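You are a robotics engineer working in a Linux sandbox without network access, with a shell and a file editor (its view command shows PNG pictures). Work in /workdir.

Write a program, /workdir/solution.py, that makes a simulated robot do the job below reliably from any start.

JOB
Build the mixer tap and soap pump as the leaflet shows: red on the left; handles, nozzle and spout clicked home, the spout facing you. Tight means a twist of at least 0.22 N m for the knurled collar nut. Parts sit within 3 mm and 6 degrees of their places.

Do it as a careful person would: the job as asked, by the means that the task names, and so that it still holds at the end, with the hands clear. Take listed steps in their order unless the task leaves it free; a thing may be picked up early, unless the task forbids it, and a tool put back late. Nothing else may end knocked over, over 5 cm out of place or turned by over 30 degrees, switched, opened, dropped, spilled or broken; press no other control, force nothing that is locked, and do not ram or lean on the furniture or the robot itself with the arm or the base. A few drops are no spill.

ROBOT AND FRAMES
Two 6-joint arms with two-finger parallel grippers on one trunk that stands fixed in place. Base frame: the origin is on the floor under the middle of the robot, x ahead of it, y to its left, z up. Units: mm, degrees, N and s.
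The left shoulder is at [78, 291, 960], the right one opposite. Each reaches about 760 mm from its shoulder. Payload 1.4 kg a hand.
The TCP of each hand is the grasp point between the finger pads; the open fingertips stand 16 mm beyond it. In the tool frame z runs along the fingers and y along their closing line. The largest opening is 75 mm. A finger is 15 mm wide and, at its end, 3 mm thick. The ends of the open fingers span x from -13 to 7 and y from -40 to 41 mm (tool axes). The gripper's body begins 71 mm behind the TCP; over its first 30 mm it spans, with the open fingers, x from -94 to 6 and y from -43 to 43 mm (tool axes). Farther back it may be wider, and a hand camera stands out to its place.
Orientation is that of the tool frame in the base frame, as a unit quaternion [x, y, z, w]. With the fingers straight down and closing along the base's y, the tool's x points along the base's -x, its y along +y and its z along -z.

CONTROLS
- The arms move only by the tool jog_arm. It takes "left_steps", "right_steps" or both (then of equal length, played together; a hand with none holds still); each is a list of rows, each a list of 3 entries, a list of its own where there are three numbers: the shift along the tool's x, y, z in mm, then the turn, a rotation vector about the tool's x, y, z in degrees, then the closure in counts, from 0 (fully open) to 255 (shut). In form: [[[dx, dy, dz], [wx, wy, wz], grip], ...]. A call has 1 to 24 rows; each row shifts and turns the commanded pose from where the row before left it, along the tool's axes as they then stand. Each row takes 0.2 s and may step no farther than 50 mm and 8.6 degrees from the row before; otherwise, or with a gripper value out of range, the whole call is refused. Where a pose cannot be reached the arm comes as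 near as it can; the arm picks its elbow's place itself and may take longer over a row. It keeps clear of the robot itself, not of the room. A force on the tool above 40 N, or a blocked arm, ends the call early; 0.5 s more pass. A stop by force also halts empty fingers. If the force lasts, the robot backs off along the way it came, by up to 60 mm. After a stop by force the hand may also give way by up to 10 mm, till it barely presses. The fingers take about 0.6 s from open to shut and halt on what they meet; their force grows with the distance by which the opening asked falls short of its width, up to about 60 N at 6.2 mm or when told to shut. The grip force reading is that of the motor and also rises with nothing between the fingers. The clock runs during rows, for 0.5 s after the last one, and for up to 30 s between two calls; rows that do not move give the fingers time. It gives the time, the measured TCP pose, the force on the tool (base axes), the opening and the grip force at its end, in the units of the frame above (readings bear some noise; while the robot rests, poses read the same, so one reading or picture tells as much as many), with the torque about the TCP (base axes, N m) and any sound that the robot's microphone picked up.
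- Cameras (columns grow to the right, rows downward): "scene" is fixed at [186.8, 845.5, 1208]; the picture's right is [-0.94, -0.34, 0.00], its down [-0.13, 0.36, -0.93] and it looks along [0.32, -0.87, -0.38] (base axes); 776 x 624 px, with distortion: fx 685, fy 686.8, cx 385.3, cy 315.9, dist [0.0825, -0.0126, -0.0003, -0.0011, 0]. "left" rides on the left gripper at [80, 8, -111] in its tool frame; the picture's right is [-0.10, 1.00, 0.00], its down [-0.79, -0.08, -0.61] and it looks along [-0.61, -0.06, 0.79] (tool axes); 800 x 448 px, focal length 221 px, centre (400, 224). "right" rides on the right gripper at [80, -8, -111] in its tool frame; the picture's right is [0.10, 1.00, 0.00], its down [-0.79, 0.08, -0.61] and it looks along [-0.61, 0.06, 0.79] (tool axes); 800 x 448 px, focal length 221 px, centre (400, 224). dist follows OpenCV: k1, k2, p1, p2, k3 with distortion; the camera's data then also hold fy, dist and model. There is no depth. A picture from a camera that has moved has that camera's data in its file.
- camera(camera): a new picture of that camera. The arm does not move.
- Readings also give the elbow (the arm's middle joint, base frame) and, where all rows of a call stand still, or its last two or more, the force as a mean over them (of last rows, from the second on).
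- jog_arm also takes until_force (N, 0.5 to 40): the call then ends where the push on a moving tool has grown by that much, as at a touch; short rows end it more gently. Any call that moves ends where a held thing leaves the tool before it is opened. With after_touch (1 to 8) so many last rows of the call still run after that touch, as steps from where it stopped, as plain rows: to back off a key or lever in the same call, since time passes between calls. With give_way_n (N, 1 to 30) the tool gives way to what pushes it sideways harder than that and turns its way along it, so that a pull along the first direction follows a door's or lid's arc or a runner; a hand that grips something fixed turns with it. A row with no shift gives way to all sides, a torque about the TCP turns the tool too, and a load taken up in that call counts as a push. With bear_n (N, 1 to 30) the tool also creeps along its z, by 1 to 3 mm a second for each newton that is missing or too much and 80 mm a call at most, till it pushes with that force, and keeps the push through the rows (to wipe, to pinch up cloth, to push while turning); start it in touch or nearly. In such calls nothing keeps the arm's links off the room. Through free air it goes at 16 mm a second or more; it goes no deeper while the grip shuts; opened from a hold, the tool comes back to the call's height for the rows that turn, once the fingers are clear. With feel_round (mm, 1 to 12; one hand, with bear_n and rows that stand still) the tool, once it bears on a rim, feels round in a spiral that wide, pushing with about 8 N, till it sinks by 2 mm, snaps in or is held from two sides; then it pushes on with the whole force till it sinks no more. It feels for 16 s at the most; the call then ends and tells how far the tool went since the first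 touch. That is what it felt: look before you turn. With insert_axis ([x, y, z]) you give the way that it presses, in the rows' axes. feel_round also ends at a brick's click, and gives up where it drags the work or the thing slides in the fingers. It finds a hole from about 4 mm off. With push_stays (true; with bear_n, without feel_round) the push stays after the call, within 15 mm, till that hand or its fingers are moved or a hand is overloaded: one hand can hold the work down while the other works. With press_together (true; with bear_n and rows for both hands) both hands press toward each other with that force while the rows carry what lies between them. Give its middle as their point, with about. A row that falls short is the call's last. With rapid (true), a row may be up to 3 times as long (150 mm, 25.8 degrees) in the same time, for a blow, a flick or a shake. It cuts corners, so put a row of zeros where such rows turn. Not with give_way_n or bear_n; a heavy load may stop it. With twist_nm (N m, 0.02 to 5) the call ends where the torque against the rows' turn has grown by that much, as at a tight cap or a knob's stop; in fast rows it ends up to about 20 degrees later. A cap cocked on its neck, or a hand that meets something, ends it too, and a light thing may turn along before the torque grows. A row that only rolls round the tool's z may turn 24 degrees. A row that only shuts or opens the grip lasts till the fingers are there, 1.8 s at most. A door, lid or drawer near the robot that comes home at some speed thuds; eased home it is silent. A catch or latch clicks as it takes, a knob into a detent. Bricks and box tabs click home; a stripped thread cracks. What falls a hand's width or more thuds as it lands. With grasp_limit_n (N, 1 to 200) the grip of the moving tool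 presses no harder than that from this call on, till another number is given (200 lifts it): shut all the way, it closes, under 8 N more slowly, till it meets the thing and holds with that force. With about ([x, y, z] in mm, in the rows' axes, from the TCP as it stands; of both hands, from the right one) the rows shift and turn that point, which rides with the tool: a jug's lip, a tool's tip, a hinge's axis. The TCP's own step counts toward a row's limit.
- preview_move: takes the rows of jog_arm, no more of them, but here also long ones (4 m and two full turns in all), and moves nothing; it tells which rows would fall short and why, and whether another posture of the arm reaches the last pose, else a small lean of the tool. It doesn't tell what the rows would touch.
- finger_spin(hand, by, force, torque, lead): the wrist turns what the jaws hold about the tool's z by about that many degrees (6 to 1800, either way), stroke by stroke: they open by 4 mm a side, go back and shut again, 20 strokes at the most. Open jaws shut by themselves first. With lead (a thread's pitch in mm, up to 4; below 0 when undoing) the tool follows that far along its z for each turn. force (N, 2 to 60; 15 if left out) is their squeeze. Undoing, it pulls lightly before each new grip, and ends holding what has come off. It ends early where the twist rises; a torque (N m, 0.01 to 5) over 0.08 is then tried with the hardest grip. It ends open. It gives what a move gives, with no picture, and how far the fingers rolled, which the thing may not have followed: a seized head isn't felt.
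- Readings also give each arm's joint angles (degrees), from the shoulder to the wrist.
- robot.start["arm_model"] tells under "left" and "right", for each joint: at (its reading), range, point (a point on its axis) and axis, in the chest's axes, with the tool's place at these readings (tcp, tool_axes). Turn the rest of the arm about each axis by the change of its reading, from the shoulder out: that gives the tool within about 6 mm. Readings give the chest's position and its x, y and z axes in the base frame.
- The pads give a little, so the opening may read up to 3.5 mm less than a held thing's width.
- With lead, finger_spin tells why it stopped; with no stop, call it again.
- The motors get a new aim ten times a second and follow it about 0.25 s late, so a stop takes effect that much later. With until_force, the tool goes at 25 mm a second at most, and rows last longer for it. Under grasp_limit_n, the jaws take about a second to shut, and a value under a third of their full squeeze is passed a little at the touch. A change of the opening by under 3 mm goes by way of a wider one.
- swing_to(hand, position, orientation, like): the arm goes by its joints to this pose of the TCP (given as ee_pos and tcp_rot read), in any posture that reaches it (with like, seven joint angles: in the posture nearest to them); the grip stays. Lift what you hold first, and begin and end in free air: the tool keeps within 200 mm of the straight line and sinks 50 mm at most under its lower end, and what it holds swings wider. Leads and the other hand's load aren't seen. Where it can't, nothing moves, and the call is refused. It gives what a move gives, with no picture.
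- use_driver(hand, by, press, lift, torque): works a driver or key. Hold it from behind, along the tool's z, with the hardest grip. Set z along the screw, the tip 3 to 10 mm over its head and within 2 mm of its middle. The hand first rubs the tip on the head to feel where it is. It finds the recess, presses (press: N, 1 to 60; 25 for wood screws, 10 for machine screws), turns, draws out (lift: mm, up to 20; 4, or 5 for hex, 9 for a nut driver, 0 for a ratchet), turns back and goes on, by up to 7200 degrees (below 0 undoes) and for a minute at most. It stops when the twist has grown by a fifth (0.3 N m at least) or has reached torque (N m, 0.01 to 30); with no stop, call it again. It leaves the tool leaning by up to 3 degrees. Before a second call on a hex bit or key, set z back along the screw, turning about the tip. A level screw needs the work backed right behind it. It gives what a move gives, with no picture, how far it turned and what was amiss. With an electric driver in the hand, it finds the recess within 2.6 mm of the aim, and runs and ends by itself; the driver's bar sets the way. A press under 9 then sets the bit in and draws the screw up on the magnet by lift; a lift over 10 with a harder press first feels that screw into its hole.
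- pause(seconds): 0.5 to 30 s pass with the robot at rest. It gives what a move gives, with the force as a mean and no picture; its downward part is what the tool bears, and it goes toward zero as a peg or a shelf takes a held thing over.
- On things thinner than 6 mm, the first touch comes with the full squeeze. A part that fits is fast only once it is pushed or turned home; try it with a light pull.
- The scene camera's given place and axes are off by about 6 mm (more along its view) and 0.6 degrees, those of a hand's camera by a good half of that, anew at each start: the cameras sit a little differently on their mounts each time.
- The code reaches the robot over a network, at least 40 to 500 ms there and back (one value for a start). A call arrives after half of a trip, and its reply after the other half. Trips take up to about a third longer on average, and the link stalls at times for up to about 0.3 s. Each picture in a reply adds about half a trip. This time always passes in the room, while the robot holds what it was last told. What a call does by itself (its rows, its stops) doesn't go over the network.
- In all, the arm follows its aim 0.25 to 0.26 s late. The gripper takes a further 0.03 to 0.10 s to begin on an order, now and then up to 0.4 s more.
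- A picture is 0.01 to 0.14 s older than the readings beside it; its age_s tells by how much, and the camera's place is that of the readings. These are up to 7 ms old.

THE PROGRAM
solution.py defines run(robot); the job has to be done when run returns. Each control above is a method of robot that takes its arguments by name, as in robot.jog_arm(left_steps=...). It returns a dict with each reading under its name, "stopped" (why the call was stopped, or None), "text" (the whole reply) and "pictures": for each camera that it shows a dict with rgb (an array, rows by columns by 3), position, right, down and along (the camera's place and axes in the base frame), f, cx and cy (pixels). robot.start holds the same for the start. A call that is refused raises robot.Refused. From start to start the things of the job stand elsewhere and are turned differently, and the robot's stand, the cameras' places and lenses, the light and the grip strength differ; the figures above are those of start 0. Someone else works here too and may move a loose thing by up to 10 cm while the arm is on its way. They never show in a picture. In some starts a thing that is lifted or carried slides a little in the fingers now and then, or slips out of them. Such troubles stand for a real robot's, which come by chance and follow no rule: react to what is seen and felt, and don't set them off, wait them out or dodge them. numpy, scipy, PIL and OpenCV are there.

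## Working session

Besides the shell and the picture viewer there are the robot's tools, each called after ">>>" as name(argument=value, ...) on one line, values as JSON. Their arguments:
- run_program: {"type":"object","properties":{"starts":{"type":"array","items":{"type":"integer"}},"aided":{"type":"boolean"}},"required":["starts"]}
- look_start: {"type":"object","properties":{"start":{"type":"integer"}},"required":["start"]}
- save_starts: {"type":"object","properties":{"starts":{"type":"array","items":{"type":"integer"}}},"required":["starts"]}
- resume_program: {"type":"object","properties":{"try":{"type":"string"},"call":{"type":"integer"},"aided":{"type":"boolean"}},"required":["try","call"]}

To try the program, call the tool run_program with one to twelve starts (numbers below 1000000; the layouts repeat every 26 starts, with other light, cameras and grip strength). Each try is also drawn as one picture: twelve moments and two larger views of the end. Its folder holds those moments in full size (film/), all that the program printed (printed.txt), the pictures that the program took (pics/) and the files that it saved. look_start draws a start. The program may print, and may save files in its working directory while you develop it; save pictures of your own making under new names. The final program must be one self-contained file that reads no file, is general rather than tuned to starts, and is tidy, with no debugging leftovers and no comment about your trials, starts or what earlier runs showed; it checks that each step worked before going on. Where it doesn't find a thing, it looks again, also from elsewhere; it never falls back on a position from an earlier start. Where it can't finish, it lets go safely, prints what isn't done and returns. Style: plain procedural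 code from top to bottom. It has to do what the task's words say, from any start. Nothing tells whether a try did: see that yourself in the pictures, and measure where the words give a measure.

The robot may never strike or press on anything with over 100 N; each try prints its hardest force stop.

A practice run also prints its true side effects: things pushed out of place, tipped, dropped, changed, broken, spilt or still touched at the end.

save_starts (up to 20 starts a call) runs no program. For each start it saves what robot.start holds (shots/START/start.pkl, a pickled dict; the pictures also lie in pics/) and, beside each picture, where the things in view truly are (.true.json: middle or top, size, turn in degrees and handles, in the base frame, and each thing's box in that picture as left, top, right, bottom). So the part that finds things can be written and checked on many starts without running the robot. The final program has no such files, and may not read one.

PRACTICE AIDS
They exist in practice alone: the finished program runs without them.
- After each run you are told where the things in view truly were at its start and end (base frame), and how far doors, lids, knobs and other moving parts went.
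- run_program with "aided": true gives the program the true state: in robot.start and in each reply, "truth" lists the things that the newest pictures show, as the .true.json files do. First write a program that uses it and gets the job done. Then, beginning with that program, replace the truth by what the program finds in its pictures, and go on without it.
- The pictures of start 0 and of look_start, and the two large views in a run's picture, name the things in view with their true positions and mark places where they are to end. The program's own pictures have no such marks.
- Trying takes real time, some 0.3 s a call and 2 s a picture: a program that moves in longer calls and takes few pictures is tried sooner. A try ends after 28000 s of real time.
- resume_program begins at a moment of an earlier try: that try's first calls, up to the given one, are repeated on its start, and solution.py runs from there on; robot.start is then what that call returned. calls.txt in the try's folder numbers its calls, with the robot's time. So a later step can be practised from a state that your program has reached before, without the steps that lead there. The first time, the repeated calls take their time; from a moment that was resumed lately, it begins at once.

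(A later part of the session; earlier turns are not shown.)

```bash
cd /workdir/dev; cat src/a_geometry.py src/b_shapes.py src/b_tparts.py
```

```text
"""Builds the mixer tap and the soap pump.

All places are in the tap's frame: the origin is on the deck under the spout socket, x points away
from the robot, y to the left and z up. Units are mm, degrees and N. Poses are 4 x 4 matrices.
"""
import cv2
import numpy as np
from scipy import ndimage
from scipy.optimize import least_squares
from scipy.spatial.transform import Rotation
import pickle, time, os  #D
np.set_printoptions(precision=2, suppress=True, linewidth=220)  #D


class Unfinished(Exception):
    """A step could not be done."""


# ---------------------------------------------------------------- poses

X, Y, Z = np.eye(3)
DOWN = np.diag([-1.0, 1.0, -1.0])


def unit(v):
    return v / np.maximum(np.linalg.norm(v, axis=-1, keepdims=True), 1e-9)


def turn(vector):
    return Rotation.from_rotvec(vector, degrees=True).as_matrix()


def turn_of(T):
    return Rotation.from_matrix(T[:3, :3]).as_rotvec(degrees=True)


def spin(axis, angles):
    return turn(np.multiply.outer(angles, axis))


def pose(place=(0, 0, 0), axes=np.eye(3)):
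    T = np.zeros(np.broadcast_shapes(np.shape(place)[:-1], np.shape(axes)[:-2]) + (4, 4))
    T[..., :3, :3], T[..., :3, 3], T[..., 3, 3] = axes, place, 1
    return T


def inv(T):
    return pose(-T[:3, 3] @ T[:3, :3], T[:3, :3].T)


def apply(T, points):
    return np.asarray(points, float) @ T[:3, :3].T + T[:3, 3]


def apply_each(poses, points):
    return points @ poses[..., :3, :3].swapaxes(-1, -2) + poses[..., None, :3, 3]


def nudge(six):
    """The pose of three turns and three shifts."""
    return pose(six[..., 3:6], turn(six[..., :3]))


def gap(A, B):
    """The three turns and three shifts that lead from A to B, in A's axes."""
    D = inv(A) @ B
    return np.r_[turn_of(D), D[:3, 3]]


def shifted(T, by):
    return pose(by) @ T


def swung(T, point, angle):
    """T turned about the upright line through a point."""
    return pose(point, turn(Z * angle)) @ pose(-np.asarray(point, float)) @ T


def aim(heading, tilt):
    """Tool axes with a level closing line and the fingers tilted from straight down toward a heading."""
    return spin(Z, heading) @ spin(-Y, tilt) @ DOWN


def heading_of(v):
    return np.degrees(np.arctan2(v[..., 1], v[..., 0]))


def wrap(angle, period=360):
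    return (angle + period / 2) % period - period / 2


def grid(*axes):
    return np.stack(np.meshgrid(*axes, indexing='ij'), -1).reshape(-1, len(axes)).astype(float)


# ---------------------------------------------------------------- the arms' geometry

SIDE = {'left': 1, 'right': -1}
OTHER = {'left': 'right', 'right': 'left'}
UPPER_ARM, FOREARM, WRIST, TOOL = 264.0, np.array([245.0, 0, 60]), 74.0, np.array([44.0, 0, 166.3])
STATE = {}


def forward(joints):
    """The tool's pose, seen from the arm's foot, for yaw, three pitches, side bend and roll."""
    A = turn(Z * joints[0])
    place = A @ [20, 0, 0]
    for pitch, link in ((joints[1], Z * UPPER_ARM), (joints[2] - 90, FOREARM), (joints[3] - 90, -Z * WRIST)):
        A = A @ turn(Y * pitch)
        place = place + A @ link
    A = A @ turn(X * joints[4]) @ turn(Z * joints[5])
    return pose(place - A @ TOOL, A @ DOWN)


def inverse(T):
    """The joint angles for tool poses seen from the arm's foot; the elbow is straight where it is too far."""
    wrist = T[..., :3, 3] + T[..., :3, :3] @ (TOOL * [-1, 0, -1])
    yaw = heading_of(wrist)
    A = spin(-Z, yaw) @ T[..., :3, :3] @ DOWN
    pitch, roll = np.arctan2(A[..., 0, 2], A[..., 2, 2]), np.arctan2(A[..., 1, 0], A[..., 1, 1])
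    bend = -np.arcsin(np.clip(A[..., 1, 2], -1, 1))
    x = np.hypot(wrist[..., 0], wrist[..., 1]) + WRIST * np.sin(pitch) - 20
    z = wrist[..., 2] + WRIST * np.cos(pitch)
    a, b = UPPER_ARM, np.linalg.norm(FOREARM)
    elbow = np.arccos(np.clip((x * x + z * z - a * a - b * b) / (2 * a * b), -1, 1))
    shoulder = np.arctan2(x, z) - np.arctan2(b * np.sin(elbow), a + b * np.cos(elbow))
    elbow = elbow + np.arctan2(FOREARM[2], FOREARM[0])
    return np.degrees(np.stack([np.radians(yaw), shoulder, elbow, pitch - shoulder - elbow + np.pi, bend, roll], -1))


def true_pose(hand, joints, errors=None):
    """Where the tool really is in the tap's frame at these joint readings."""
    arm = STATE[hand]
    errors = arm['errors'] if errors is None else errors
    return arm['foot'] @ nudge(errors[6:12]) @ forward(joints + errors[:6]) @ nudge(errors[12:])


def joints_for(hand, T):
    arm = STATE[hand]
    errors = arm['errors']
    return inverse(inv(arm['foot'] @ nudge(errors[6:12])) @ T @ inv(nudge(errors[12:]))) - errors[:6]


def reachable(hand, T, elbow=30):
    q = joints_for(hand, T)
    bent = q[..., 2] - max(0, -STATE[hand]['errors'][2]) > elbow
    return bent & (q[..., 2] < 155) & np.all(np.abs(q[..., 3:]) < [85, 80, 113], -1)


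def outward(hand, place):
    """The heading from the arm's foot to a place."""
    return heading_of(np.asarray(place)[..., :2] - STATE[hand]['foot'][:2, 3])


# ---------------------------------------------------------------- shapes
# A shape holds cones (end, radius, end, radius), rims (middle, axis, radius), straight edges (end, end)
# and boxes (the pose of the middle, with the half sizes in its last row).

def shape(cones=(), rims=(), edges=(), boxes=()):
    kinds = zip(('cones', 'rims', 'edges', 'boxes'), (cones, rims, edges, boxes), ((8,), (7,), (6,), (4, 4)))
    return {name: np.array(rows, float).reshape(-1, *size) for name, rows, size in kinds}


def joined(*shapes):
    return {name: np.concatenate([s[name] for s in (shape(),) + shapes]) for name in shape()}


def placed(s, T):
    cones, rims, edges, boxes = s['cones'], s['rims'], s['edges'], s['boxes'].copy()
    boxes[:, :3] = T[:3, :3] @ boxes[:, :3] + np.outer(T[:3, 3], [0, 0, 0, 1])
    return shape(np.c_[apply(T, cones[:, :3]), cones[:, 3], apply(T, cones[:, 4:7]), cones[:, 7]],
                 np.c_[apply(T, rims[:, :3]), rims[:, 3:6] @ T[:3, :3].T, rims[:, 6]],
                 np.c_[apply(T, edges[:, :3]), apply(T, edges[:, 3:])], boxes)


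def turned(profile, rims=()):
    """A round shape about z from the (radius, z) corners of its outline and those of its visible rims."""
    cones = [[0, 0, z0, r0, 0, 0, z1, r1] for (r0, z0), (r1, z1) in zip(profile, profile[1:]) if z1 > z0]
    return shape(cones, [[0, 0, z, 0, 0, 1, r] for r, z in rims])


def box(low, high):
    T = pose(np.add(low, high) / 2)
    T[3, :3] = np.subtract(high, low) / 2
    return shape(boxes=[T])


def block(low, high):
    """A box whose edges show."""
    corners = grid(*zip(low, high))
    edges = [np.r_[a, b] for i, a in enumerate(corners) for b in corners[:i] if np.sum(a != b) == 1]
    return joined(box(low, high), shape(edges=edges))


def rod(points, radii):
    return shape([np.r_[a, ra, b, rb] for a, ra, b, rb in zip(points, radii, points[1:], radii[1:])])


def pieces(s):
    """Each cone and box of a shape as a shape of its own, with points that span it."""
    angles = np.arange(16)[:, None] * np.pi / 8
    for cone in s['cones']:
        u = unit(np.cross(cone[4:7] - cone[:3], [0.6, 0.7, 0.3]))
        circle = np.cos(angles) * u + np.sin(angles) * unit(np.cross(cone[4:7] - cone[:3], u))
        yield shape(cones=[cone]), np.vstack([cone[:3] + cone[3] * circle, cone[4:7] + cone[7] * circle])
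    for T in s['boxes']:
        yield shape(boxes=[T]), apply(T, grid(*[[-1, 1]] * 3) * T[3, :3])


def clouds_of(s):
    return [cloud for _, cloud in pieces(s)]


def outline(s, eye, spacing):
    """Points on the edges and silhouettes of a shape as seen from eye, and the directions they run in."""
    a, ra, b, rb = s['cones'][:, :3], s['cones'][:, 3:4], s['cones'][:, 4:7], s['cones'][:, 7:]
    axis = unit(b - a)
    along = np.sum((eye - a) * axis, 1, keepdims=True)
    toward = eye - a - along * axis
    slope = (rb - ra) / np.linalg.norm(b - a, axis=1, keepdims=True)
    cosine = (ra + slope * along) / np.maximum(np.linalg.norm(toward, axis=1, keepdims=True), 1e-6)
    seen = np.abs(cosine[:, 0]) < 1
    sideways = np.cross(axis, unit(toward)) * np.sqrt(np.maximum(1 - cosine ** 2, 0))
    edges = [s['edges']]
    for out in (unit(toward) * cosine + sideways, unit(toward) * cosine - sideways):
        edges.append(np.c_[a + ra * out, b + rb * out][seen])
    edges = np.vstack(edges)
    run = edges[:, 3:] - edges[:, :3]
    i, part = spread_over(np.linalg.norm(run, axis=1) / spacing)
    points, directions = edges[i, :3] + part * run[i], unit(run[i])
    i, part = spread_over(2 * np.pi * s['rims'][:, 6] / spacing)
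    rims = s['rims'][i]
    u = unit(np.cross(rims[:, 3:6], [0.6, 0.7, 0.3]))
    v = np.cross(rims[:, 3:6], u)
    cos, sin = np.cos(2 * np.pi * part), np.sin(2 * np.pi * part)
    return (np.vstack([points, rims[:, :3] + rims[:, 6:] * (cos * u + sin * v)]),
            np.vstack([directions, cos * v - sin * u]))


def spread_over(amounts):
    """For so many samples per item: each sample's item and its fraction of the way along it."""
    counts = np.maximum(np.round(amounts), 1).astype(int)
    item = np.repeat(np.arange(len(counts)), counts)
    rank = np.arange(len(item)) - (np.cumsum(counts) - counts)[item]
    return item, ((rank + 0.5) / counts[item])[:, None]


def hidden(points, eye, s, skin=0.35):
    """Which points the shape hides from eye."""
    rays = eye - points
    covered = np.zeros(len(points), bool)
    for T in s['boxes']:
        start, way = apply(inv(T), points), rays @ T[:3, :3] + 1e-9
        u, v = (skin - T[3, :3] - start) / way, (T[3, :3] - skin - start) / way
        covered |= np.minimum(np.maximum(u, v).min(1), 1) > np.maximum(np.minimum(u, v).max(1), 0)
    for cone in s['cones']:
        length = np.linalg.norm(cone[4:7] - cone[:3])
        axis, slope = (cone[4:7] - cone[:3]) / length, (cone[7] - cone[3]) / length
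        start = points - cone[:3]
        height, climb = start @ axis, rays @ axis + 1e-9
        trim = min(skin, length / 3)
        u, v = (trim - height) / climb, (length - trim - height) / climb
        first, last = np.maximum(np.minimum(u, v), 0), np.minimum(np.maximum(u, v), 1)
        radius, growth = cone[3] - skin + slope * height, slope * climb
        qa = np.sum(rays * rays, 1) - climb ** 2 - growth ** 2
        qb = np.sum(start * rays, 1) - height * climb - radius * growth
        qc = np.sum(start * start, 1) - height ** 2 - radius ** 2
        t = np.array([first, last, np.clip(-qb / np.maximum(qa, 1e-9), first, last)])
        covered |= (last > first) & ((qa * t * t + 2 * qb * t + qc).min(0) < 0)
    return covered


def distances(points, s):
    """How far each point is from the shape; below 0 inside it."""
    nearest = np.full(len(points), 1e4)
    for T in s['boxes']:
        out = np.abs(apply(inv(T), points)) - T[3, :3]
        nearest = np.minimum(nearest, np.linalg.norm(np.maximum(out, 0), axis=1) + np.minimum(out.max(1), 0))
    for cone in s['cones']:
        length = np.linalg.norm(cone[4:7] - cone[:3])
        start = points - cone[:3]
        height = start @ (cone[4:7] - cone[:3]) / length
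        radius = cone[3] + (cone[7] - cone[3]) * np.clip(height / length, 0, 1)
        side = np.sqrt(np.maximum(np.sum(start * start, 1) - height ** 2, 0)) - radius
        end = np.maximum(-height, height - length)
        nearest = np.minimum(nearest, np.hypot(np.maximum(side, 0), np.maximum(end, 0))
                             + np.minimum(np.maximum(side, end), 0))
    return nearest


TABLE = -65.0
VALVE = turned([(28.1, 0), (28.1, 1.5), (24.5, 1.5), (24.5, 50), (16.2, 50), (16.2, 61.4)],
               [(28.1, 1), (24.5, 50), (16.2, 61.4), (12.2, 61.4)])
TAP = joined(block((-60, -215, -25), (60, 125, 0)), placed(VALVE, pose((0, 75, 0))), placed(VALVE, pose((0, -75, 0))),
             turned([(21, 10), (21, 62.2)], [(21, 62.2), (13.55, 62.2)]),
             shape(rims=[[0, -170, 0, 0, 0, 1, 12.1]]), box((-11, -75, 14), (11, 75, 36)))

# The left hand's visible finger edges in the tool's frame, when shut: finger, least opening, two ends.
FINGER_EDGES = np.array([
    [-1, 0, 6.3, -2.2, 15.2, 7.1, -6.6, -12.7], [-1, 0, 7.1, -6.6, -12.7, 6.4, -24.6, -53.4],
    [-1, 0, 6.4, -24.6, -53.4, 4.5, -25.8, -60.1], [-1, 0, 4.5, -25.8, -60.1, 5.0, -4.9, -60.5],
    [-1, 10, 5.6, 0.7, 15.7, 5.5, -3.7, -53.6], [-1, 15, -6.8, 0.3, 15.5, -44.0, -1.9, -23.9],
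    [-1, 60, 4.5, -25.8, -60.1, -45.6, -23.6, -61.2], [-1, 60, 5.0, -4.9, -60.5, -16.0, -5.4, -60.1],
    [-1, 0, 6.3, -2.2, 15.2, 5.6, 0.7, 15.7], [1, 0, 6.3, 2.3, 15.2, 5.6, -0.7, 15.7],
    [1, 0, 6.3, 2.3, 15.2, 7.2, 6.7, -12.6], [1, 0, 7.2, 6.7, -12.6, 5.0, 22.1, -44.7],
    [1, 50, 4.6, 23.9, -49.5, 3.3, 24.8, -67.8], [1, 60, 3.3, 24.8, -67.8, -38.3, 25.2, -67.4],
    [1, 15, -6.8, -0.3, 15.5, -45.5, 1.6, -27.8], [1, 50, 5.9, -31.0, -62.3, 6.1, -13.7, -62.5],
    [1, 50, 2.8, -35.4, -66.7, 4.9, -35.0, -72.0]])
BODY = np.vstack([grid([-94, 7], [-46, 46], [-61, -101]), grid([-12], [-34, 34], [-130])])
# Cuts through a finger from its tip to its root: z, far x, thickness.
FINGER_CUTS = np.array([[16, -7, 2.5], [9, -13, 3.5], [2, -20, 4.6], [-5, -26, 5.7], [-13, -34, 7], [-24, -44, 12],
                        [-35, -55, 17.5], [-47, -67, 23], [-60, -80, 26], [-72, -92, 26]])


def finger_shape(hand, width):
    rows = FINGER_EDGES[FINGER_EDGES[:, 1] <= width]
    ends = rows[:, 2:] + rows[:, :1] * width / 2 * np.r_[Y, Y]
    return shape(edges=ends * np.tile([1, SIDE[hand], 1], 2))


def finger_points(side, width, cuts=FINGER_CUTS):
    return np.array([[x, side * (width / 2 + y), z] for z, far, thick in cuts
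                     for x in np.linspace(7, far, 4) for y in (0, thick)])


def finger_clouds(side, width):
    return [finger_points(side, width, cuts) for cuts in (FINGER_CUTS[:5], FINGER_CUTS[4:])]


def hand_balls(hand, width, rough=False):
    """The fingers, gripper body, wrist and camera as balls in the tool's frame: middles and radii."""
    fingers = np.vstack([finger_points(1, width), finger_points(-1, width)])
    if rough:
        fingers = fingers.reshape(2, -1, 4, 2, 3)[:, [0, 2, 4, 5, 6, 7], ::3, 1].reshape(-1, 3)
    body = grid(np.linspace(-84, -4, 5), np.linspace(-35, 35, 4), [-72, -92])
    wrist = np.array([[-44, 0, -125], [-44, 0, -165], [-60, 0, -215]])
    camera = np.array([[88, 9 * SIDE[hand], -121], [55, 6 * SIDE[hand], -124], [20, 3 * SIDE[hand], -126]])
    radii = np.r_[np.zeros(len(fingers)), np.full(len(body), 11), 36, 45, 55, 23, 10, 10]
    return np.vstack([fingers, body, wrist, camera]), radii


# ---------------------------------------------------------------- the parts

CARTRIDGE = turned([(11.9, 0), (11.9, 23), (7.2, 23), (7.2, 38), (4.2, 38), (4.2, 51)],
                   [(11.9, 0), (11.9, 4), (11.9, 23), (7.2, 23), (7.2, 30), (7.2, 35.5), (7.2, 37.7), (4.0, 51)])
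NUT = turned([(21.2, 0), (21.2, 13.3), (20.3, 14.2)], [(21.2, 0.3), (21.2, 13.3), (20.3, 14.2), (7.8, 14.2)])
SHROUD = turned([(24.4, 0), (24.4, 18.1), (17.3, 23.5), (8, 25.2)], [(24.4, 0), (24.4, 18.1), (17.3, 23.5), (8, 25.2)])
RING = turned([(21.1, 0), (21.1, 11.2), (19.7, 13.1)], [(21.1, 0), (21.1, 11.2), (19.7, 13.1), (10.6, 13.1)])
BUSH = turned([(12.2, 0), (12.2, 26), (17, 26), (17, 35)], [(12.2, 0.7), (17, 26), (17, 35), (11.1, 35)])
SPOKE = rod([[x, 0, 16.8] for x in (11.8, 24.1, 27, 30.8, 32.7)], [4.7, 3.8, 6.1, 6.1, 3.3])
HANDLE = joined(turned([(11.8, 0), (11.8, 24.5), (10.4, 27.1)], [(11.8, 0), (11.8, 24.5), (10.4, 27.1), (7.7, 27.5)]),
                *[placed(SPOKE, pose(axes=turn(Z * angle))) for angle in (0, 90, 180, 270)])
NOZZLE = joined(turned([(12.5, 0), (12.5, 21.7), (10.7, 24.1)], [(12.5, 0), (12.5, 21.7), (10.7, 24.1)]),
                rod([[12.5, 0, 18.4], [47, 0, 18.4], [53, 0, 12.6]], [3, 3, 3]))
FLANGE = turned([(11.5, 0), (11.5, 22.8), (19.9, 22.8), (19.9, 29.4), (14.5, 29.4), (14.5, 44)],
                [(11.5, 0.5), (19.9, 22.8), (19.9, 29.4), (14.5, 31.6), (14.5, 44), (9.8, 44)])
PUMP = turned([(8, 0), (8, 52.6), (12.6, 52.6), (12.6, 63.4), (6.4, 63.4), (6.4, 67.9), (4.2, 67.9), (4.2, 79)],
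              [(12.6, 52.6), (12.6, 63.4), (6.4, 64.5), (6.4, 67.9), (4.2, 79)])
ARCH = [[55.4 * (1 - np.cos(a)), 0, 151 + 55.4 * np.sin(a)] for a in np.radians(np.arange(0, 181, 15))]
SPOUT = joined(turned([(9.5, 0), (9.5, 45), (12.3, 45), (12.3, 47.5)], [(9.5, 0), (12.3, 45), (12.3, 47.5)]),
               rod([[0, 0, 47.5], *ARCH, [110.8, 0, 140]], [8.9] * 15),
               placed(turned([(9.8, 126), (9.8, 140)], [(9.8, 126), (9.8, 140)]), pose(X * 110.8)))
RACK = joined(block((-98, -28, 8), (-42, 28, 30.8)), block((-28, -28, 8), (28, 28, 61)), block((46, -28, 8), (102, 28, 50.6)))

ANY = np.arange(0, 360, 10)

# For each kind of part: its shape, the width at which it is gripped, the height of the fingers' lowest corner,
# the headings from which it may be gripped, the turns that leave it looking the same and how far to lift it free.
ROUND = dict(sides=ANY, turns=ANY, lift=35, tilts=(20, 25, 30, 35, 40, 45, 50))
KINDS = {
    'cartridge': dict(ROUND, shape=CARTRIDGE, width=14.4, corner=27),
    'nut': dict(ROUND, shape=NUT, width=42.4, corner=3),
    'shroud': dict(ROUND, shape=SHROUD, width=48.8, corner=5),
    'ring': dict(ROUND, shape=RING, width=42.2, corner=3),
    'bush': dict(ROUND, shape=BUSH, width=34, corner=26.5),
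    'flange': dict(ROUND, shape=FLANGE, width=29, corner=33),
    'pump': dict(ROUND, shape=PUMP, width=25.2, corner=54.5, lift=70),
    'handle': dict(ROUND, shape=HANDLE, width=65.4, corner=10, sides=ANY[::9], turns=ANY[::9]),
    'nozzle': dict(ROUND, shape=NOZZLE, width=25, corner=6, sides=ANY[np.abs(wrap(ANY, 180)) <= 40], turns=[0]),
    'spout': dict(shape=SPOUT, width=17.8, corner=90, sides=[0], turns=[60, 70], lift=62, tilts=(45,)),
}
```

>>> run_program(starts=[7,10], aided=true)

```text
start 7: the program ran to its end; ended at 349 s after 174 calls; force stops 0; side effects: none; picture: runs/023_start7/film.png
truly, at the start (base frame, mm): red tap cartridge middle [396.0, 209.0, 755.0], turned -108.0 degrees; valve shroud middle [571.0, 337.0, 742.0], turned -64.0 degrees; blue tap cartridge middle [340.0, 134.0, 755.0], turned -61.0 degrees; valve shroud middle [490.0, 176.0, 742.0], turned -91.0 degrees; spout bush middle [410.0, -358.0, 747.0], turned -63.0 degrees; spout trim ring middle [428.0, -425.0, 736.0], turned -74.0 degrees; soap pump flange middle [370.0, -275.0, 760.0], turned -90.0 degrees; soap pump middle [440.0, -275.0, 778.0], turned -90.0 degrees; knurled collar nut middle [426.0, 281.0, 737.0], turned -103.0 degrees; red cross handle middle [676.0, 327.0, 744.0], turned -37.0 degrees; knurled collar nut middle [410.0, 143.0, 737.0], turned -82.0 degrees; blue cross handle middle [588.0, 212.0, 744.0], turned -39.0 degrees; swivel spout middle [559.0, -313.0, 842.0], turned 50.0 degrees; soap nozzle middle [588.0, -408.0, 742.0], turned 65.0 degrees
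truly, at the end (base frame, mm): red tap cartridge middle [396.0, 209.0, 755.0], turned -108.0 degrees; valve shroud middle [571.0, 337.0, 742.0], turned -64.0 degrees; blue tap cartridge middle [340.0, 134.0, 755.0], turned -61.0 degrees; valve shroud middle [490.0, 176.0, 742.0], turned -91.0 degrees; spout bush middle [410.0, -358.0, 747.0], turned -63.0 degrees; spout trim ring middle [428.0, -425.0, 736.0], turned -74.0 degrees; soap pump flange middle [541.0, -154.0, 795.0], turned -81.0 degrees; soap pump middle [540.0, -154.0, 805.0], turned -80.0 degrees; knurled collar nut middle [426.0, 281.0, 737.0], turned -103.0 degrees; red cross handle middle [676.0, 327.0, 744.0], turned -37.0 degrees; knurled collar nut middle [410.0, 143.0, 737.0], turned -82.0 degrees; blue cross handle middle [588.0, 212.0, 744.0], turned -39.0 degrees; swivel spout middle [559.0, -312.0, 842.0], turned 51.0 degrees; soap nozzle middle [519.0, -154.0, 845.0], turned -90.0 degrees; leaflet middle [771.0, -10.0, 943.0], turned -90.0 degrees; leaflet middle [964.0, -130.0, 923.0], turned 90.0 degrees

start 10: the program ran to its end; ended at 322 s after 175 calls; force stops 0; side effects: none; picture: runs/023_start10/film.png
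truly, at the start (base frame, mm): red tap cartridge middle [359.0, 356.0, 755.0], turned -82.0 degrees; valve shroud middle [358.0, 167.0, 742.0], turned -62.0 degrees; blue tap cartridge middle [406.0, 93.0, 755.0], turned -98.0 degrees; valve shroud middle [504.0, 210.0, 742.0], turned -117.0 degrees; spout bush middle [462.0, -376.0, 747.0], turned -95.0 degrees; spout trim ring middle [407.0, -399.0, 736.0], turned -89.0 degrees; soap pump flange middle [370.0, -275.0, 760.0], turned -90.0 degrees; soap pump middle [440.0, -275.0, 778.0], turned -90.0 degrees; knurled collar nut middle [427.0, 342.0, 737.0], turned -78.0 degrees; red cross handle middle [575.0, 314.0, 744.0], turned -75.0 degrees; knurled collar nut middle [340.0, 90.0, 737.0], turned -113.0 degrees; blue cross handle middle [613.0, 206.0, 744.0], turned -19.0 degrees; swivel spout middle [559.0, -313.0, 842.0], turned 50.0 degrees; soap nozzle middle [591.0, -420.0, 742.0], turned 50.0 degrees; concrete sample middle [380.0, -575.0, 738.0], turned -87.0 degrees; oak sample middle [490.0, -575.0, 738.0], turned -94.0 degrees
truly, at the end (base frame, mm): red tap cartridge middle [359.0, 356.0, 755.0], turned -82.0 degrees; valve shroud middle [358.0, 167.0, 742.0], turned -62.0 degrees; blue tap cartridge middle [406.0, 93.0, 755.0], turned -98.0 degrees; valve shroud middle [504.0, 210.0, 742.0], turned -117.0 degrees; spout bush middle [540.0, 15.0, 849.0], turned -50.0 degrees; spout trim ring middle [541.0, 16.0, 863.0], turned -40.0 degrees; soap pump flange middle [370.0, -275.0, 760.0], turned -90.0 degrees; knurled collar nut middle [427.0, 342.0, 737.0], turned -78.0 degrees; red cross handle middle [575.0, 314.0, 744.0], turned -75.0 degrees; knurled collar nut middle [340.0, 90.0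, 737.0], turned -113.0 degrees; blue cross handle middle [613.0, 206.0, 744.0], turned -19.0 degrees; swivel spout middle [489.0, 50.0, 975.0], turned -117.0 degrees; soap nozzle middle [591.0, -420.0, 742.0], turned 50.0 degrees; leaflet middle [771.0, -10.0, 943.0], turned -90.0 degrees
```

```bash
cd /workdir/dev; cat src/c_vision.py src/d_motion.py src/e_calibrate.py src/dbg.py
```

```text
# ---------------------------------------------------------------- pictures

FOCAL, MIDDLE, SIZE = 221.1, np.array([399.5, 223.5]), np.array([800, 448])


def camera_pose(picture):
    u, _, v = np.linalg.svd(np.array([picture['right'], picture['down'], picture['along']], float).T)
    return pose(picture['position'], u @ v)


def project(camera, points):
    q = (points - camera[:3, 3]) @ camera[:3, :3]
    return q[..., :2] / np.maximum(q[..., 2:], 1) * FOCAL + MIDDLE


def pixel(image, uv):
    k = np.clip(np.round(uv), 0, SIZE - 1).astype(int)
    return image[k[..., 1], k[..., 0]]


def silhouette(camera, *clouds):
    """A mask of the clouds' convex outlines and of the picture's border."""
    mask = np.ones(SIZE[::-1], np.uint8)
    mask[2:-2, 2:-2] = 0
    for cloud in clouds:
        cv2.fillConvexPoly(mask, cv2.convexHull(np.round(project(camera, cloud)).astype(np.int32)), 1)
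    return cv2.dilate(mask, np.ones((5, 5))) > 0


def make_view(hand, picture, width):
    """A hand camera's picture with the camera's pose and with masks of the gripper's body and the whole hand."""
    arm = STATE[hand]
    joints = inverse(inv(arm['stand']) @ camera_pose(picture) @ inv(arm['given_mount']))
    rgb = cv2.GaussianBlur(np.asarray(picture['rgb'], np.float32), (0, 0), 0.6)
    red, green, blue = rgb.transpose(2, 0, 1)
    return dict(hand=hand, joints=joints, width=width, rgb=rgb, camera=true_pose(hand, joints) @ arm['mount'],
                tones=np.dstack([(red + green + blue) / 3, 2 * (red - green), 1.5 * (blue - green)]),
                body=silhouette(arm['mount'], BODY),
                mask=silhouette(arm['mount'], BODY, *finger_clouds(1, width), *finger_clouds(-1, width)))


def masked(view, mask):
    return dict({key: view[key] for key in view if isinstance(key, str)}, mask=mask)


def edge_maps(view, blur):
    """For eight directions, how clearly an edge runs across that direction at each pixel."""
    if ('maps', blur) not in view:
        smooth = cv2.GaussianBlur(view['tones'], (0, 0), 0.8)
        gx, gy = cv2.Sobel(smooth, -1, 1, 0) / 8, cv2.Sobel(smooth, -1, 0, 1) / 8
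        xx, yy, xy = np.sum(gx * gx, 2), np.sum(gy * gy, 2), np.sum(gx * gy, 2)
        c, s = [cv2.GaussianBlur(m / (xx + yy + 9) * ~view['mask'], (0, 0), blur) for m in (xx - yy, 2 * xy)]
        view['maps', blur] = np.dstack([c * np.cos(a) + s * np.sin(a) for a in np.arange(8) * np.pi / 4])
    return view['maps', blur]


def edge_samples(view, s, cover, spacing):
    """The points of a shape's outline that a view shows, with their pixels and the edges' normals there."""
    eye = view['camera'][:3, 3]
    points, directions = outline(s, eye, spacing)
    uv = project(view['camera'], points)
    run = project(view['camera'], points + 0.5 * directions) - uv
    keep = ~pixel(view['mask'], uv) & ((points - eye) @ view['camera'][:3, 2] > 20)
    keep[keep] = ~hidden(points[keep], eye, joined(s, cover))
    return points[keep], uv[keep], unit(run[keep, ::-1] * [-1, 1])


def sweep(view, s, motions, blur, spacing=3.0, cover=shape()):
    """How well the shape's outline matches the picture after each of many rigid motions."""
    points, _, normals = edge_samples(view, s, cover, spacing)
    if len(points) < 5:
        return np.zeros(len(motions))
    way = np.round(np.arctan2(normals[:, 1], normals[:, 0]) * 8 / np.pi).astype(int) % 8
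    maps, scores = edge_maps(view, blur), []
    for chunk in np.array_split(inv(view['camera']) @ motions, len(motions) // 2000 + 1):
        q = points @ chunk[:, :3, :3].transpose(0, 2, 1) + chunk[:, None, :3, 3]
        k = np.clip(np.round(q[..., :2] / np.maximum(q[..., 2:], 1) * FOCAL + MIDDLE), 0, SIZE - 1).astype(int)
        scores.append(maps[k[..., 1], k[..., 0], way].mean(1))
    return np.concatenate(scores)


def match(view, s, cover=shape()):
    """How well the shape's outline lies on the picture's edges: about 0 by chance, 1 at best."""
    return sweep(view, s, np.eye(4)[None], 0.5, 2.0, cover)[0]


def motions_in(frame, sixes):
    """Rigid motions from rows of three turns and three shifts in a frame."""
    motions = np.tile(np.eye(4), (len(sixes), 1, 1))
    motions[:, :3, :3], motions[:, :3, 3] = turn(sixes[:, :3]), sixes[:, 3:]
    return frame @ motions @ inv(frame)


def edges_near(view, uv, normals, window):
    """Offsets and weights of the picture's edges along each normal."""
    steps = np.arange(-window - 1, window + 1.01, 0.5)
    beside = np.array([-1.2, 0, 1.2])[:, None] * normals[:, None, None, ::-1] * [-1, 1]
    at = (uv[:, None, None] + steps[:, None, None] * normals[:, None, None] + beside).astype(np.float32)
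    at = at.reshape(len(uv), -1, 2)
    tones = cv2.remap(view['tones'], at[..., 0], at[..., 1], cv2.INTER_LINEAR, borderMode=cv2.BORDER_REPLICATE)
    tones = tones.reshape(len(uv), len(steps), 3, 3).mean(2)
    change = np.linalg.norm(tones[:, 2:] - tones[:, :-2], axis=2)
    a, b, c = change[:, :-2], change[:, 1:-1], change[:, 2:]
    peak = (b > a) & (b >= c) & (b > 2.5)
    return steps[2:-2] + 0.25 * (a - c) / np.minimum(a - 2 * b + c, -1e-6) * peak, peak * b / (b + 8)


def refine(views, model, T, frame, spread, windows=(4, 2.5, 2), cover=shape(), spacing=2.0, expected=None):
    """Fits a model's pose to the edges in the views.

    The pose may leave the expected one by about spread (three turns and three shifts in frame).
    Gives the pose, the share of the outline that was found, and the fit's information matrix.
    """
    expected = T if expected is None else expected
    prior = np.diag(0.6 / np.square(np.array(spread, float)))
    for window in windows:
        found, s = [], placed(model, T)
        for view in views:
            points, uv, normals = edge_samples(view, s, cover, spacing)
            if len(points):
                q = apply(inv(view['camera']), points)
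                slope = FOCAL * np.c_[normals / q[:, 2:], -np.sum(normals * q[:, :2], 1) / q[:, 2] ** 2]
                slope = slope @ view['camera'][:3, :3].T @ frame[:3, :3]
                found.append((np.c_[np.radians(np.cross(apply(inv(frame), points), slope)), slope],
                              *edges_near(view, uv, normals, window)))
        if sum(len(f[0]) for f in found) < 12:
            return T, 0.0, prior
        jacobian, offsets, weights = [np.vstack(rows) for rows in zip(*found)]
        so_far, step = gap(np.eye(4), inv(frame) @ T @ inv(expected) @ frame), np.zeros(6)
        for sigma in np.geomspace(window / 2, max(0.6, window / 5), 8):
            misses = offsets - (jacobian @ step)[:, None]
            shares = weights * np.exp(-0.5 * (misses / sigma) ** 2)
            shares /= shares.sum(1, keepdims=True) + 0.15
            information = (jacobian * shares.sum(1, keepdims=True)).T @ jacobian + prior
            step += np.linalg.solve(information, jacobian.T @ np.sum(shares * misses, 1) - prior @ (so_far + step))
        T = frame @ nudge(step) @ inv(frame) @ T
    return T, shares.sum(1).mean(), information


# ---------------------------------------------------------------- moving and looking

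def read_pose(reply, hand):
    return pose(reply[hand + '_ee_pos'], Rotation.from_quat(reply[hand + '_tcp_rot']).as_matrix())


def as_true(hand, T):
    return true_pose(hand, inverse(inv(STATE[hand]['stand']) @ T))


def tool(hand):
    """Where the tool is now."""
    return as_true(hand, read_pose(STATE['reply'], hand))


def opening(hand):
    return STATE['reply'][hand + '_gripper_width']


def closure(width):
    return int(round(np.clip(255 * (1 - width / 75), 0, 255)))


def between(A, B, mm, degrees):
    """Poses on the straight way from A to B, at most so far apart."""
    rest = gap(A, B)
    count = int(np.ceil(max(np.linalg.norm(rest[3:]) / mm, np.linalg.norm(rest[:3]) / degrees, 1e-6)))
    return [A @ nudge(rest * (i + 1) / count) for i in range(count)]


def jog(hand, poses, grip=None, still=0, **options):
    """Plays one row for each pose, then some rows that stand still. Gives the last reply."""
    arm = STATE[hand]
    arm['grip'] = arm['grip'] if grip is None else grip
    rows = []
    for T in poses:
        T = arm['stand'] @ forward(joints_for(hand, T))
        for T in between(arm['command'], T, 48, 8.4):
            step = gap(arm['command'], T)
            rows.append([step[3:].tolist(), step[:3].tolist(), arm['grip']])
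            arm['command'] = T
    rows += [[[0, 0, 0], [0, 0, 0], arm['grip']]] * still
    for first in range(0, len(rows), 24):
        STATE['reply'] = STATE['robot'].jog_arm(**{hand + '_steps': rows[first:first + 24]}, **options)
        note(hand, options)  #D
        if STATE['reply']['stopped'] or 'out of reach' in STATE['reply']['text']:
            arm['command'] = read_pose(STATE['reply'], hand)
            break
    return STATE['reply']


def move(hand, *targets, mm=35, degrees=7, **options):
    """Goes in straight lines through the targets, slowing down before the last."""
    poses = [as_true(hand, STATE[hand]['command'])]
    for target in targets:
        poses += between(poses[-1], target, mm, degrees)
    if len(poses) > 2:
        poses.insert(-1, poses[-2] @ nudge(0.7 * gap(poses[-2], poses[-1])))
    return jog(hand, poses[1:], **options)


def commanded(hand):
    return as_true(hand, STATE[hand]['command'])


def settle(hand, T, rise=10):
    """Comes down to a pose with every joint arriving from the same side, so that friction and play repeat."""
    start = true_pose(hand, joints_for(hand, shifted(T, Z * rise)) + [0.6, 0, 0, 0, -1, 1])
    way = between(commanded(hand), start, 15, 5)
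    return jog(hand, way + [start, shifted(T, Z * 0.6 * rise), shifted(T, Z * 0.2 * rise), T], still=2)


def look(hand):
    picture = STATE['robot'].camera(camera=hand)['pictures'][hand]
    view = make_view(hand, picture, opening(hand))
    keep(view, picture)  #D
    return view


# ---------------------------------------------------------------- calibration

# How far the six joint readings, the arm's foot and the tool's frame may be off.
ERROR_SPREAD = np.array([1, 2, 2, 4, 3, 3, 3, 3, 6, 60, 60, 60, 0.4, 0.4, 0.4, 1, 1, 1.0])
PLAY = np.array([0.12, 0.12, 0.12, 0.6, 0.6, 0.6])


def set_up(robot):
    STATE.clear()
    STATE.update(robot=robot, reply=robot.start, built=[], loose={})
    for hand, side in SIDE.items():
        stand = pose(np.array(robot.start['chest position']) + [60, 300 * side, 0])
        axes = dict(right=[-0.0973 * side, 0.9952, 0], down=[-0.7871, -0.0771 * side, -0.612],
                    along=[-0.6091, -0.0594 * side, 0.7909], position=[80.28, 7.8 * side, -110.55])
        STATE[hand] = dict(stand=stand, foot=stand, errors=np.zeros(18), sightings=[], grip=0,
                           given_mount=camera_pose(axes), mount=camera_pose(axes), command=read_pose(robot.start, hand))


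def find_mount(hand, views):
    """Finds where the hand's camera really sits from the fingers' outline in its pictures."""
    arm = STATE[hand]
    given, bare = arm['given_mount'], silhouette(np.eye(4))
    views = [dict(tones=view['tones'], camera=given, mask=bare) for view in views]
    fingers, span = finger_shape(hand, 75), np.arange(-15, 15.1, 1.2)
    motions = motions_in(np.eye(4), grid([0], [0], [0], span, span[4:-4], span))
    start = motions[np.argmax(sum(sweep(view, fingers, motions, 1.5) for view in views))]
    T, score, _ = refine(views, fingers, start, given, [0.5] * 3 + [6] * 3, (4, 3, 2, 2), expected=np.eye(4))
    say('mount', hand, gap(given, inv(T) @ given), round(score, 2))  #D
    if score < 0.55:
        raise Unfinished(f'the {hand} camera does not show its fingers')
    arm['mount'] = inv(T) @ given


def assembly():
    return joined(TAP, *STATE['built'])


def sight_tap(view, cover=shape(), rough=False):
    """Corrects a view's camera pose by the tap's outline and keeps it as a sighting. Tells if that worked."""
    tap, T, windows, spread = assembly(), np.eye(4), (5, 3, 2, 2), [1.5] * 3 + [5] * 3
    if rough:
        span = np.arange(-7, 7.1)
        motions = motions_in(view['camera'], grid(span, span, span, [0], [0], [0]))
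        T, windows, spread = motions[np.argmax(sweep(view, tap, motions, 2, 8))], (10, 7, 5, 3, 2, 2), [6] * 3 + [20] * 3
    T, _, information = refine([view], tap, T, view['camera'], spread, windows, cover, 3.0)
    score = match(dict(view, camera=inv(T) @ view['camera']), tap, cover)
    say('   tap', view['hand'], gap(view['camera'], inv(T) @ view['camera']), round(score, 2))  #D
    if score < 0.35:
        return False
    view['camera'] = inv(T) @ view['camera']
    doubt = 4 * np.linalg.inv(information) + np.diag(PLAY ** 2)
    STATE[view['hand']]['sightings'].append((view['joints'], view['camera'], np.linalg.inv(np.linalg.cholesky(doubt))))
    return True


def fit_errors(hand):
    """Fits the errors of the arm's readings to all its sightings of the tap."""
    arm = STATE[hand]

    def misses(errors):
        return np.concatenate([weight @ gap(camera, true_pose(hand, joints, errors) @ arm['mount'])
                               for joints, camera, weight in arm['sightings']] + [errors / ERROR_SPREAD])

    arm['errors'] = least_squares(misses, arm['errors'], loss='soft_l1', f_scale=2, x_scale=ERROR_SPREAD,
                                  max_nfev=12).x


def search_tap(view):
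    """The tap's pose in a view whose camera pose is in the robot's base frame, or None."""
    found = []
    edge_maps(view, 3)
    for x, y, z in grid([480, 600], [-140, 0, 140], [775, 800, 825]):
        middle, span = pose((x, y, z)), np.arange(-72, 73, 6)
        motions = motions_in(middle, grid([0], [0], np.arange(-16, 17, 4), span, span, [0]))
        seen = dict(view, camera=inv(middle) @ view['camera'])
        scores = sweep(seen, TAP, inv(middle) @ motions @ middle, 3, 12)
        found.append((scores.max(), motions[scores.argmax()] @ middle))
    best, best_score = None, 0.4
    edge_maps(view, 0.5)
    for _, T in sorted(found, key=lambda f: -f[0])[:6]:
        seen = dict(view, camera=inv(T) @ view['camera'])
        fix = refine([seen], TAP, np.eye(4), np.eye(4), [5] * 3 + [25] * 3, (12, 9, 7, 5, 4, 3, 2, 2), spacing=3.0)[0]
        seen['camera'] = inv(T @ fix) @ view['camera']
        score = match(seen, TAP) * np.all(np.abs(project(seen['camera'], grid([0], [-200, 110], [0])) - MIDDLE) < MIDDLE)
        say(round(score, 2), end=' ')  #D
        if score > best_score:
            best, best_score = T @ fix, score
    say('search', view['hand'], None if best is None else gap(np.eye(4), best), round(best_score, 2))  #D
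    return best


def park(hand):
    arm = STATE[hand]
    move(hand, arm['foot'] @ pose((190, 70 * SIDE[hand], 50), aim(20 * SIDE[hand], 15)))


def calibrate(hand):
    """Finds the tap, then looks at it from several postures to learn the errors of the arm's readings."""
    arm, side = STATE[hand], SIDE[hand]
    for x, y, z, heading in ((400, 100, 1030, -15), (400, 0, 1030, 0), (380, 220, 1040, -35), (430, -80, 1030, -15)):
        move(hand, pose((x, y * side, z), aim(heading * side, 25)), grip=0, still=2)
        view = look(hand)
        tap = search_tap(view)
        if tap is not None:
            break
    else:
        raise Unfinished('the tap was not found')
    seen_from = inv(tap) @ view['camera']
    arm['foot'] = inv(pose(tap[:3, 3], turn(Z * heading_of(tap[:3, 0])))) @ arm['stand']
    view['camera'], views = seen_from, [view]
    sight_tap(view)
    fit_errors(hand)
    for x, y, z, heading, tilt, lean in CALIBRATION_POSES:
        T = pose((x, y * side, z), aim(heading * side, tilt) @ turn(X * lean * side))
        if reachable(hand, T):
            move(hand, T, still=2)
            views.append(look(hand))
            if sight_tap(views[-1], rough=len(arm['sightings']) < 4):
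                fit_errors(hand)
    if len(arm['sightings']) < 5:
        raise Unfinished(f'the {hand} camera lost sight of the tap')
    find_mount(hand, views[::2])
    fit_errors(hand)
    say('errors', hand, arm['errors'])  #D


CALIBRATION_POSES = ((-70, 70, 170, -15, 35, 0), (-40, 0, 150, 15, 40, 0), (-40, 140, 160, -70, 30, 0),
                     (-130, 60, 140, -10, 10, 0), (-150, 200, 130, -45, 25, 15), (-10, 260, 200, -65, 45, -15),
                     (-150, -60, 170, 25, 30, -10), (-30, 75, 130, -25, 35, 0))


def note(hand, options):  #D
    r = STATE['reply']; STATE['calls'] = STATE.get('calls', 0) + 1  #D
    STATE.setdefault('log', []).append(dict({k: v for k, v in r.items() if k != 'pictures'}, hand=hand, options=options, true=tool(hand), command=STATE[hand]['command'], call=STATE['calls']))  #D
    T = tool(hand); extra = [l for l in r['text'].split('\n') if not l.startswith(('time_s', 'left_', 'right_', 'chest', 'truth', 'left joints', 'right joints'))]  #D
    say(' ', STATE['calls'], hand[0], r['time_s'], T[:3, 3].round(1), 'h%.0f t%.1f' % (heading_of(T[:3, 1]) - 90, np.degrees(np.arccos(-T[2, 2]))), 'lag', gap(STATE[hand]['command'], read_pose(r, hand))[3:].round(1), 'F', r.get(hand + '_mean force', r[hand + '_force']), 'M', r[hand + '_moment'], 'w', r[hand + '_gripper_width'], r[hand + '_finger_force'], options or '', r['stopped'] or '', ' | '.join(extra)[:300])  #D
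def keep(view, picture):  #D
    STATE['calls'] = STATE.get('calls', 0) + 1; view['call'] = STATE['calls']  #D
    STATE.setdefault('views', []).append(dict(call=STATE['calls'], tag=STATE.get('tag'), hand=view['hand'], joints=view['joints'], width=view['width'], camera=view['camera'], picture=dict(picture, rgb=None), png=cv2.imencode('.png', np.asarray(picture['rgb']))[1]))  #D
def dump(name='state.pkl'):  #D
    pickle.dump({k: v for k, v in STATE.items() if k != 'robot' and (name == 'state.pkl' or k not in ('views', 'log'))} | {'reply': {k: v for k, v in STATE['reply'].items() if k != 'pictures'}, 'start_truth': STATE['robot'].start.get('truth')}, open(name, 'wb'))  #D
def say(*a, **k):  #D
    if 'robot' in STATE and hasattr(STATE['robot'], 'jog_arm'):  #D
        with open('log.txt', 'a') as f: print(*a, **k, file=f)  #D
    else: print(*a, **k)  #D
def resume(robot, path):  #D
    STATE.clear(); STATE.update(pickle.load(open(path, 'rb'))); STATE.update(robot=robot, views=[], log=[])  #D
def mark(name):  #D
    dump('mark_%s.pkl' % name); say('MARK', name, STATE.get('calls'))  #D
```

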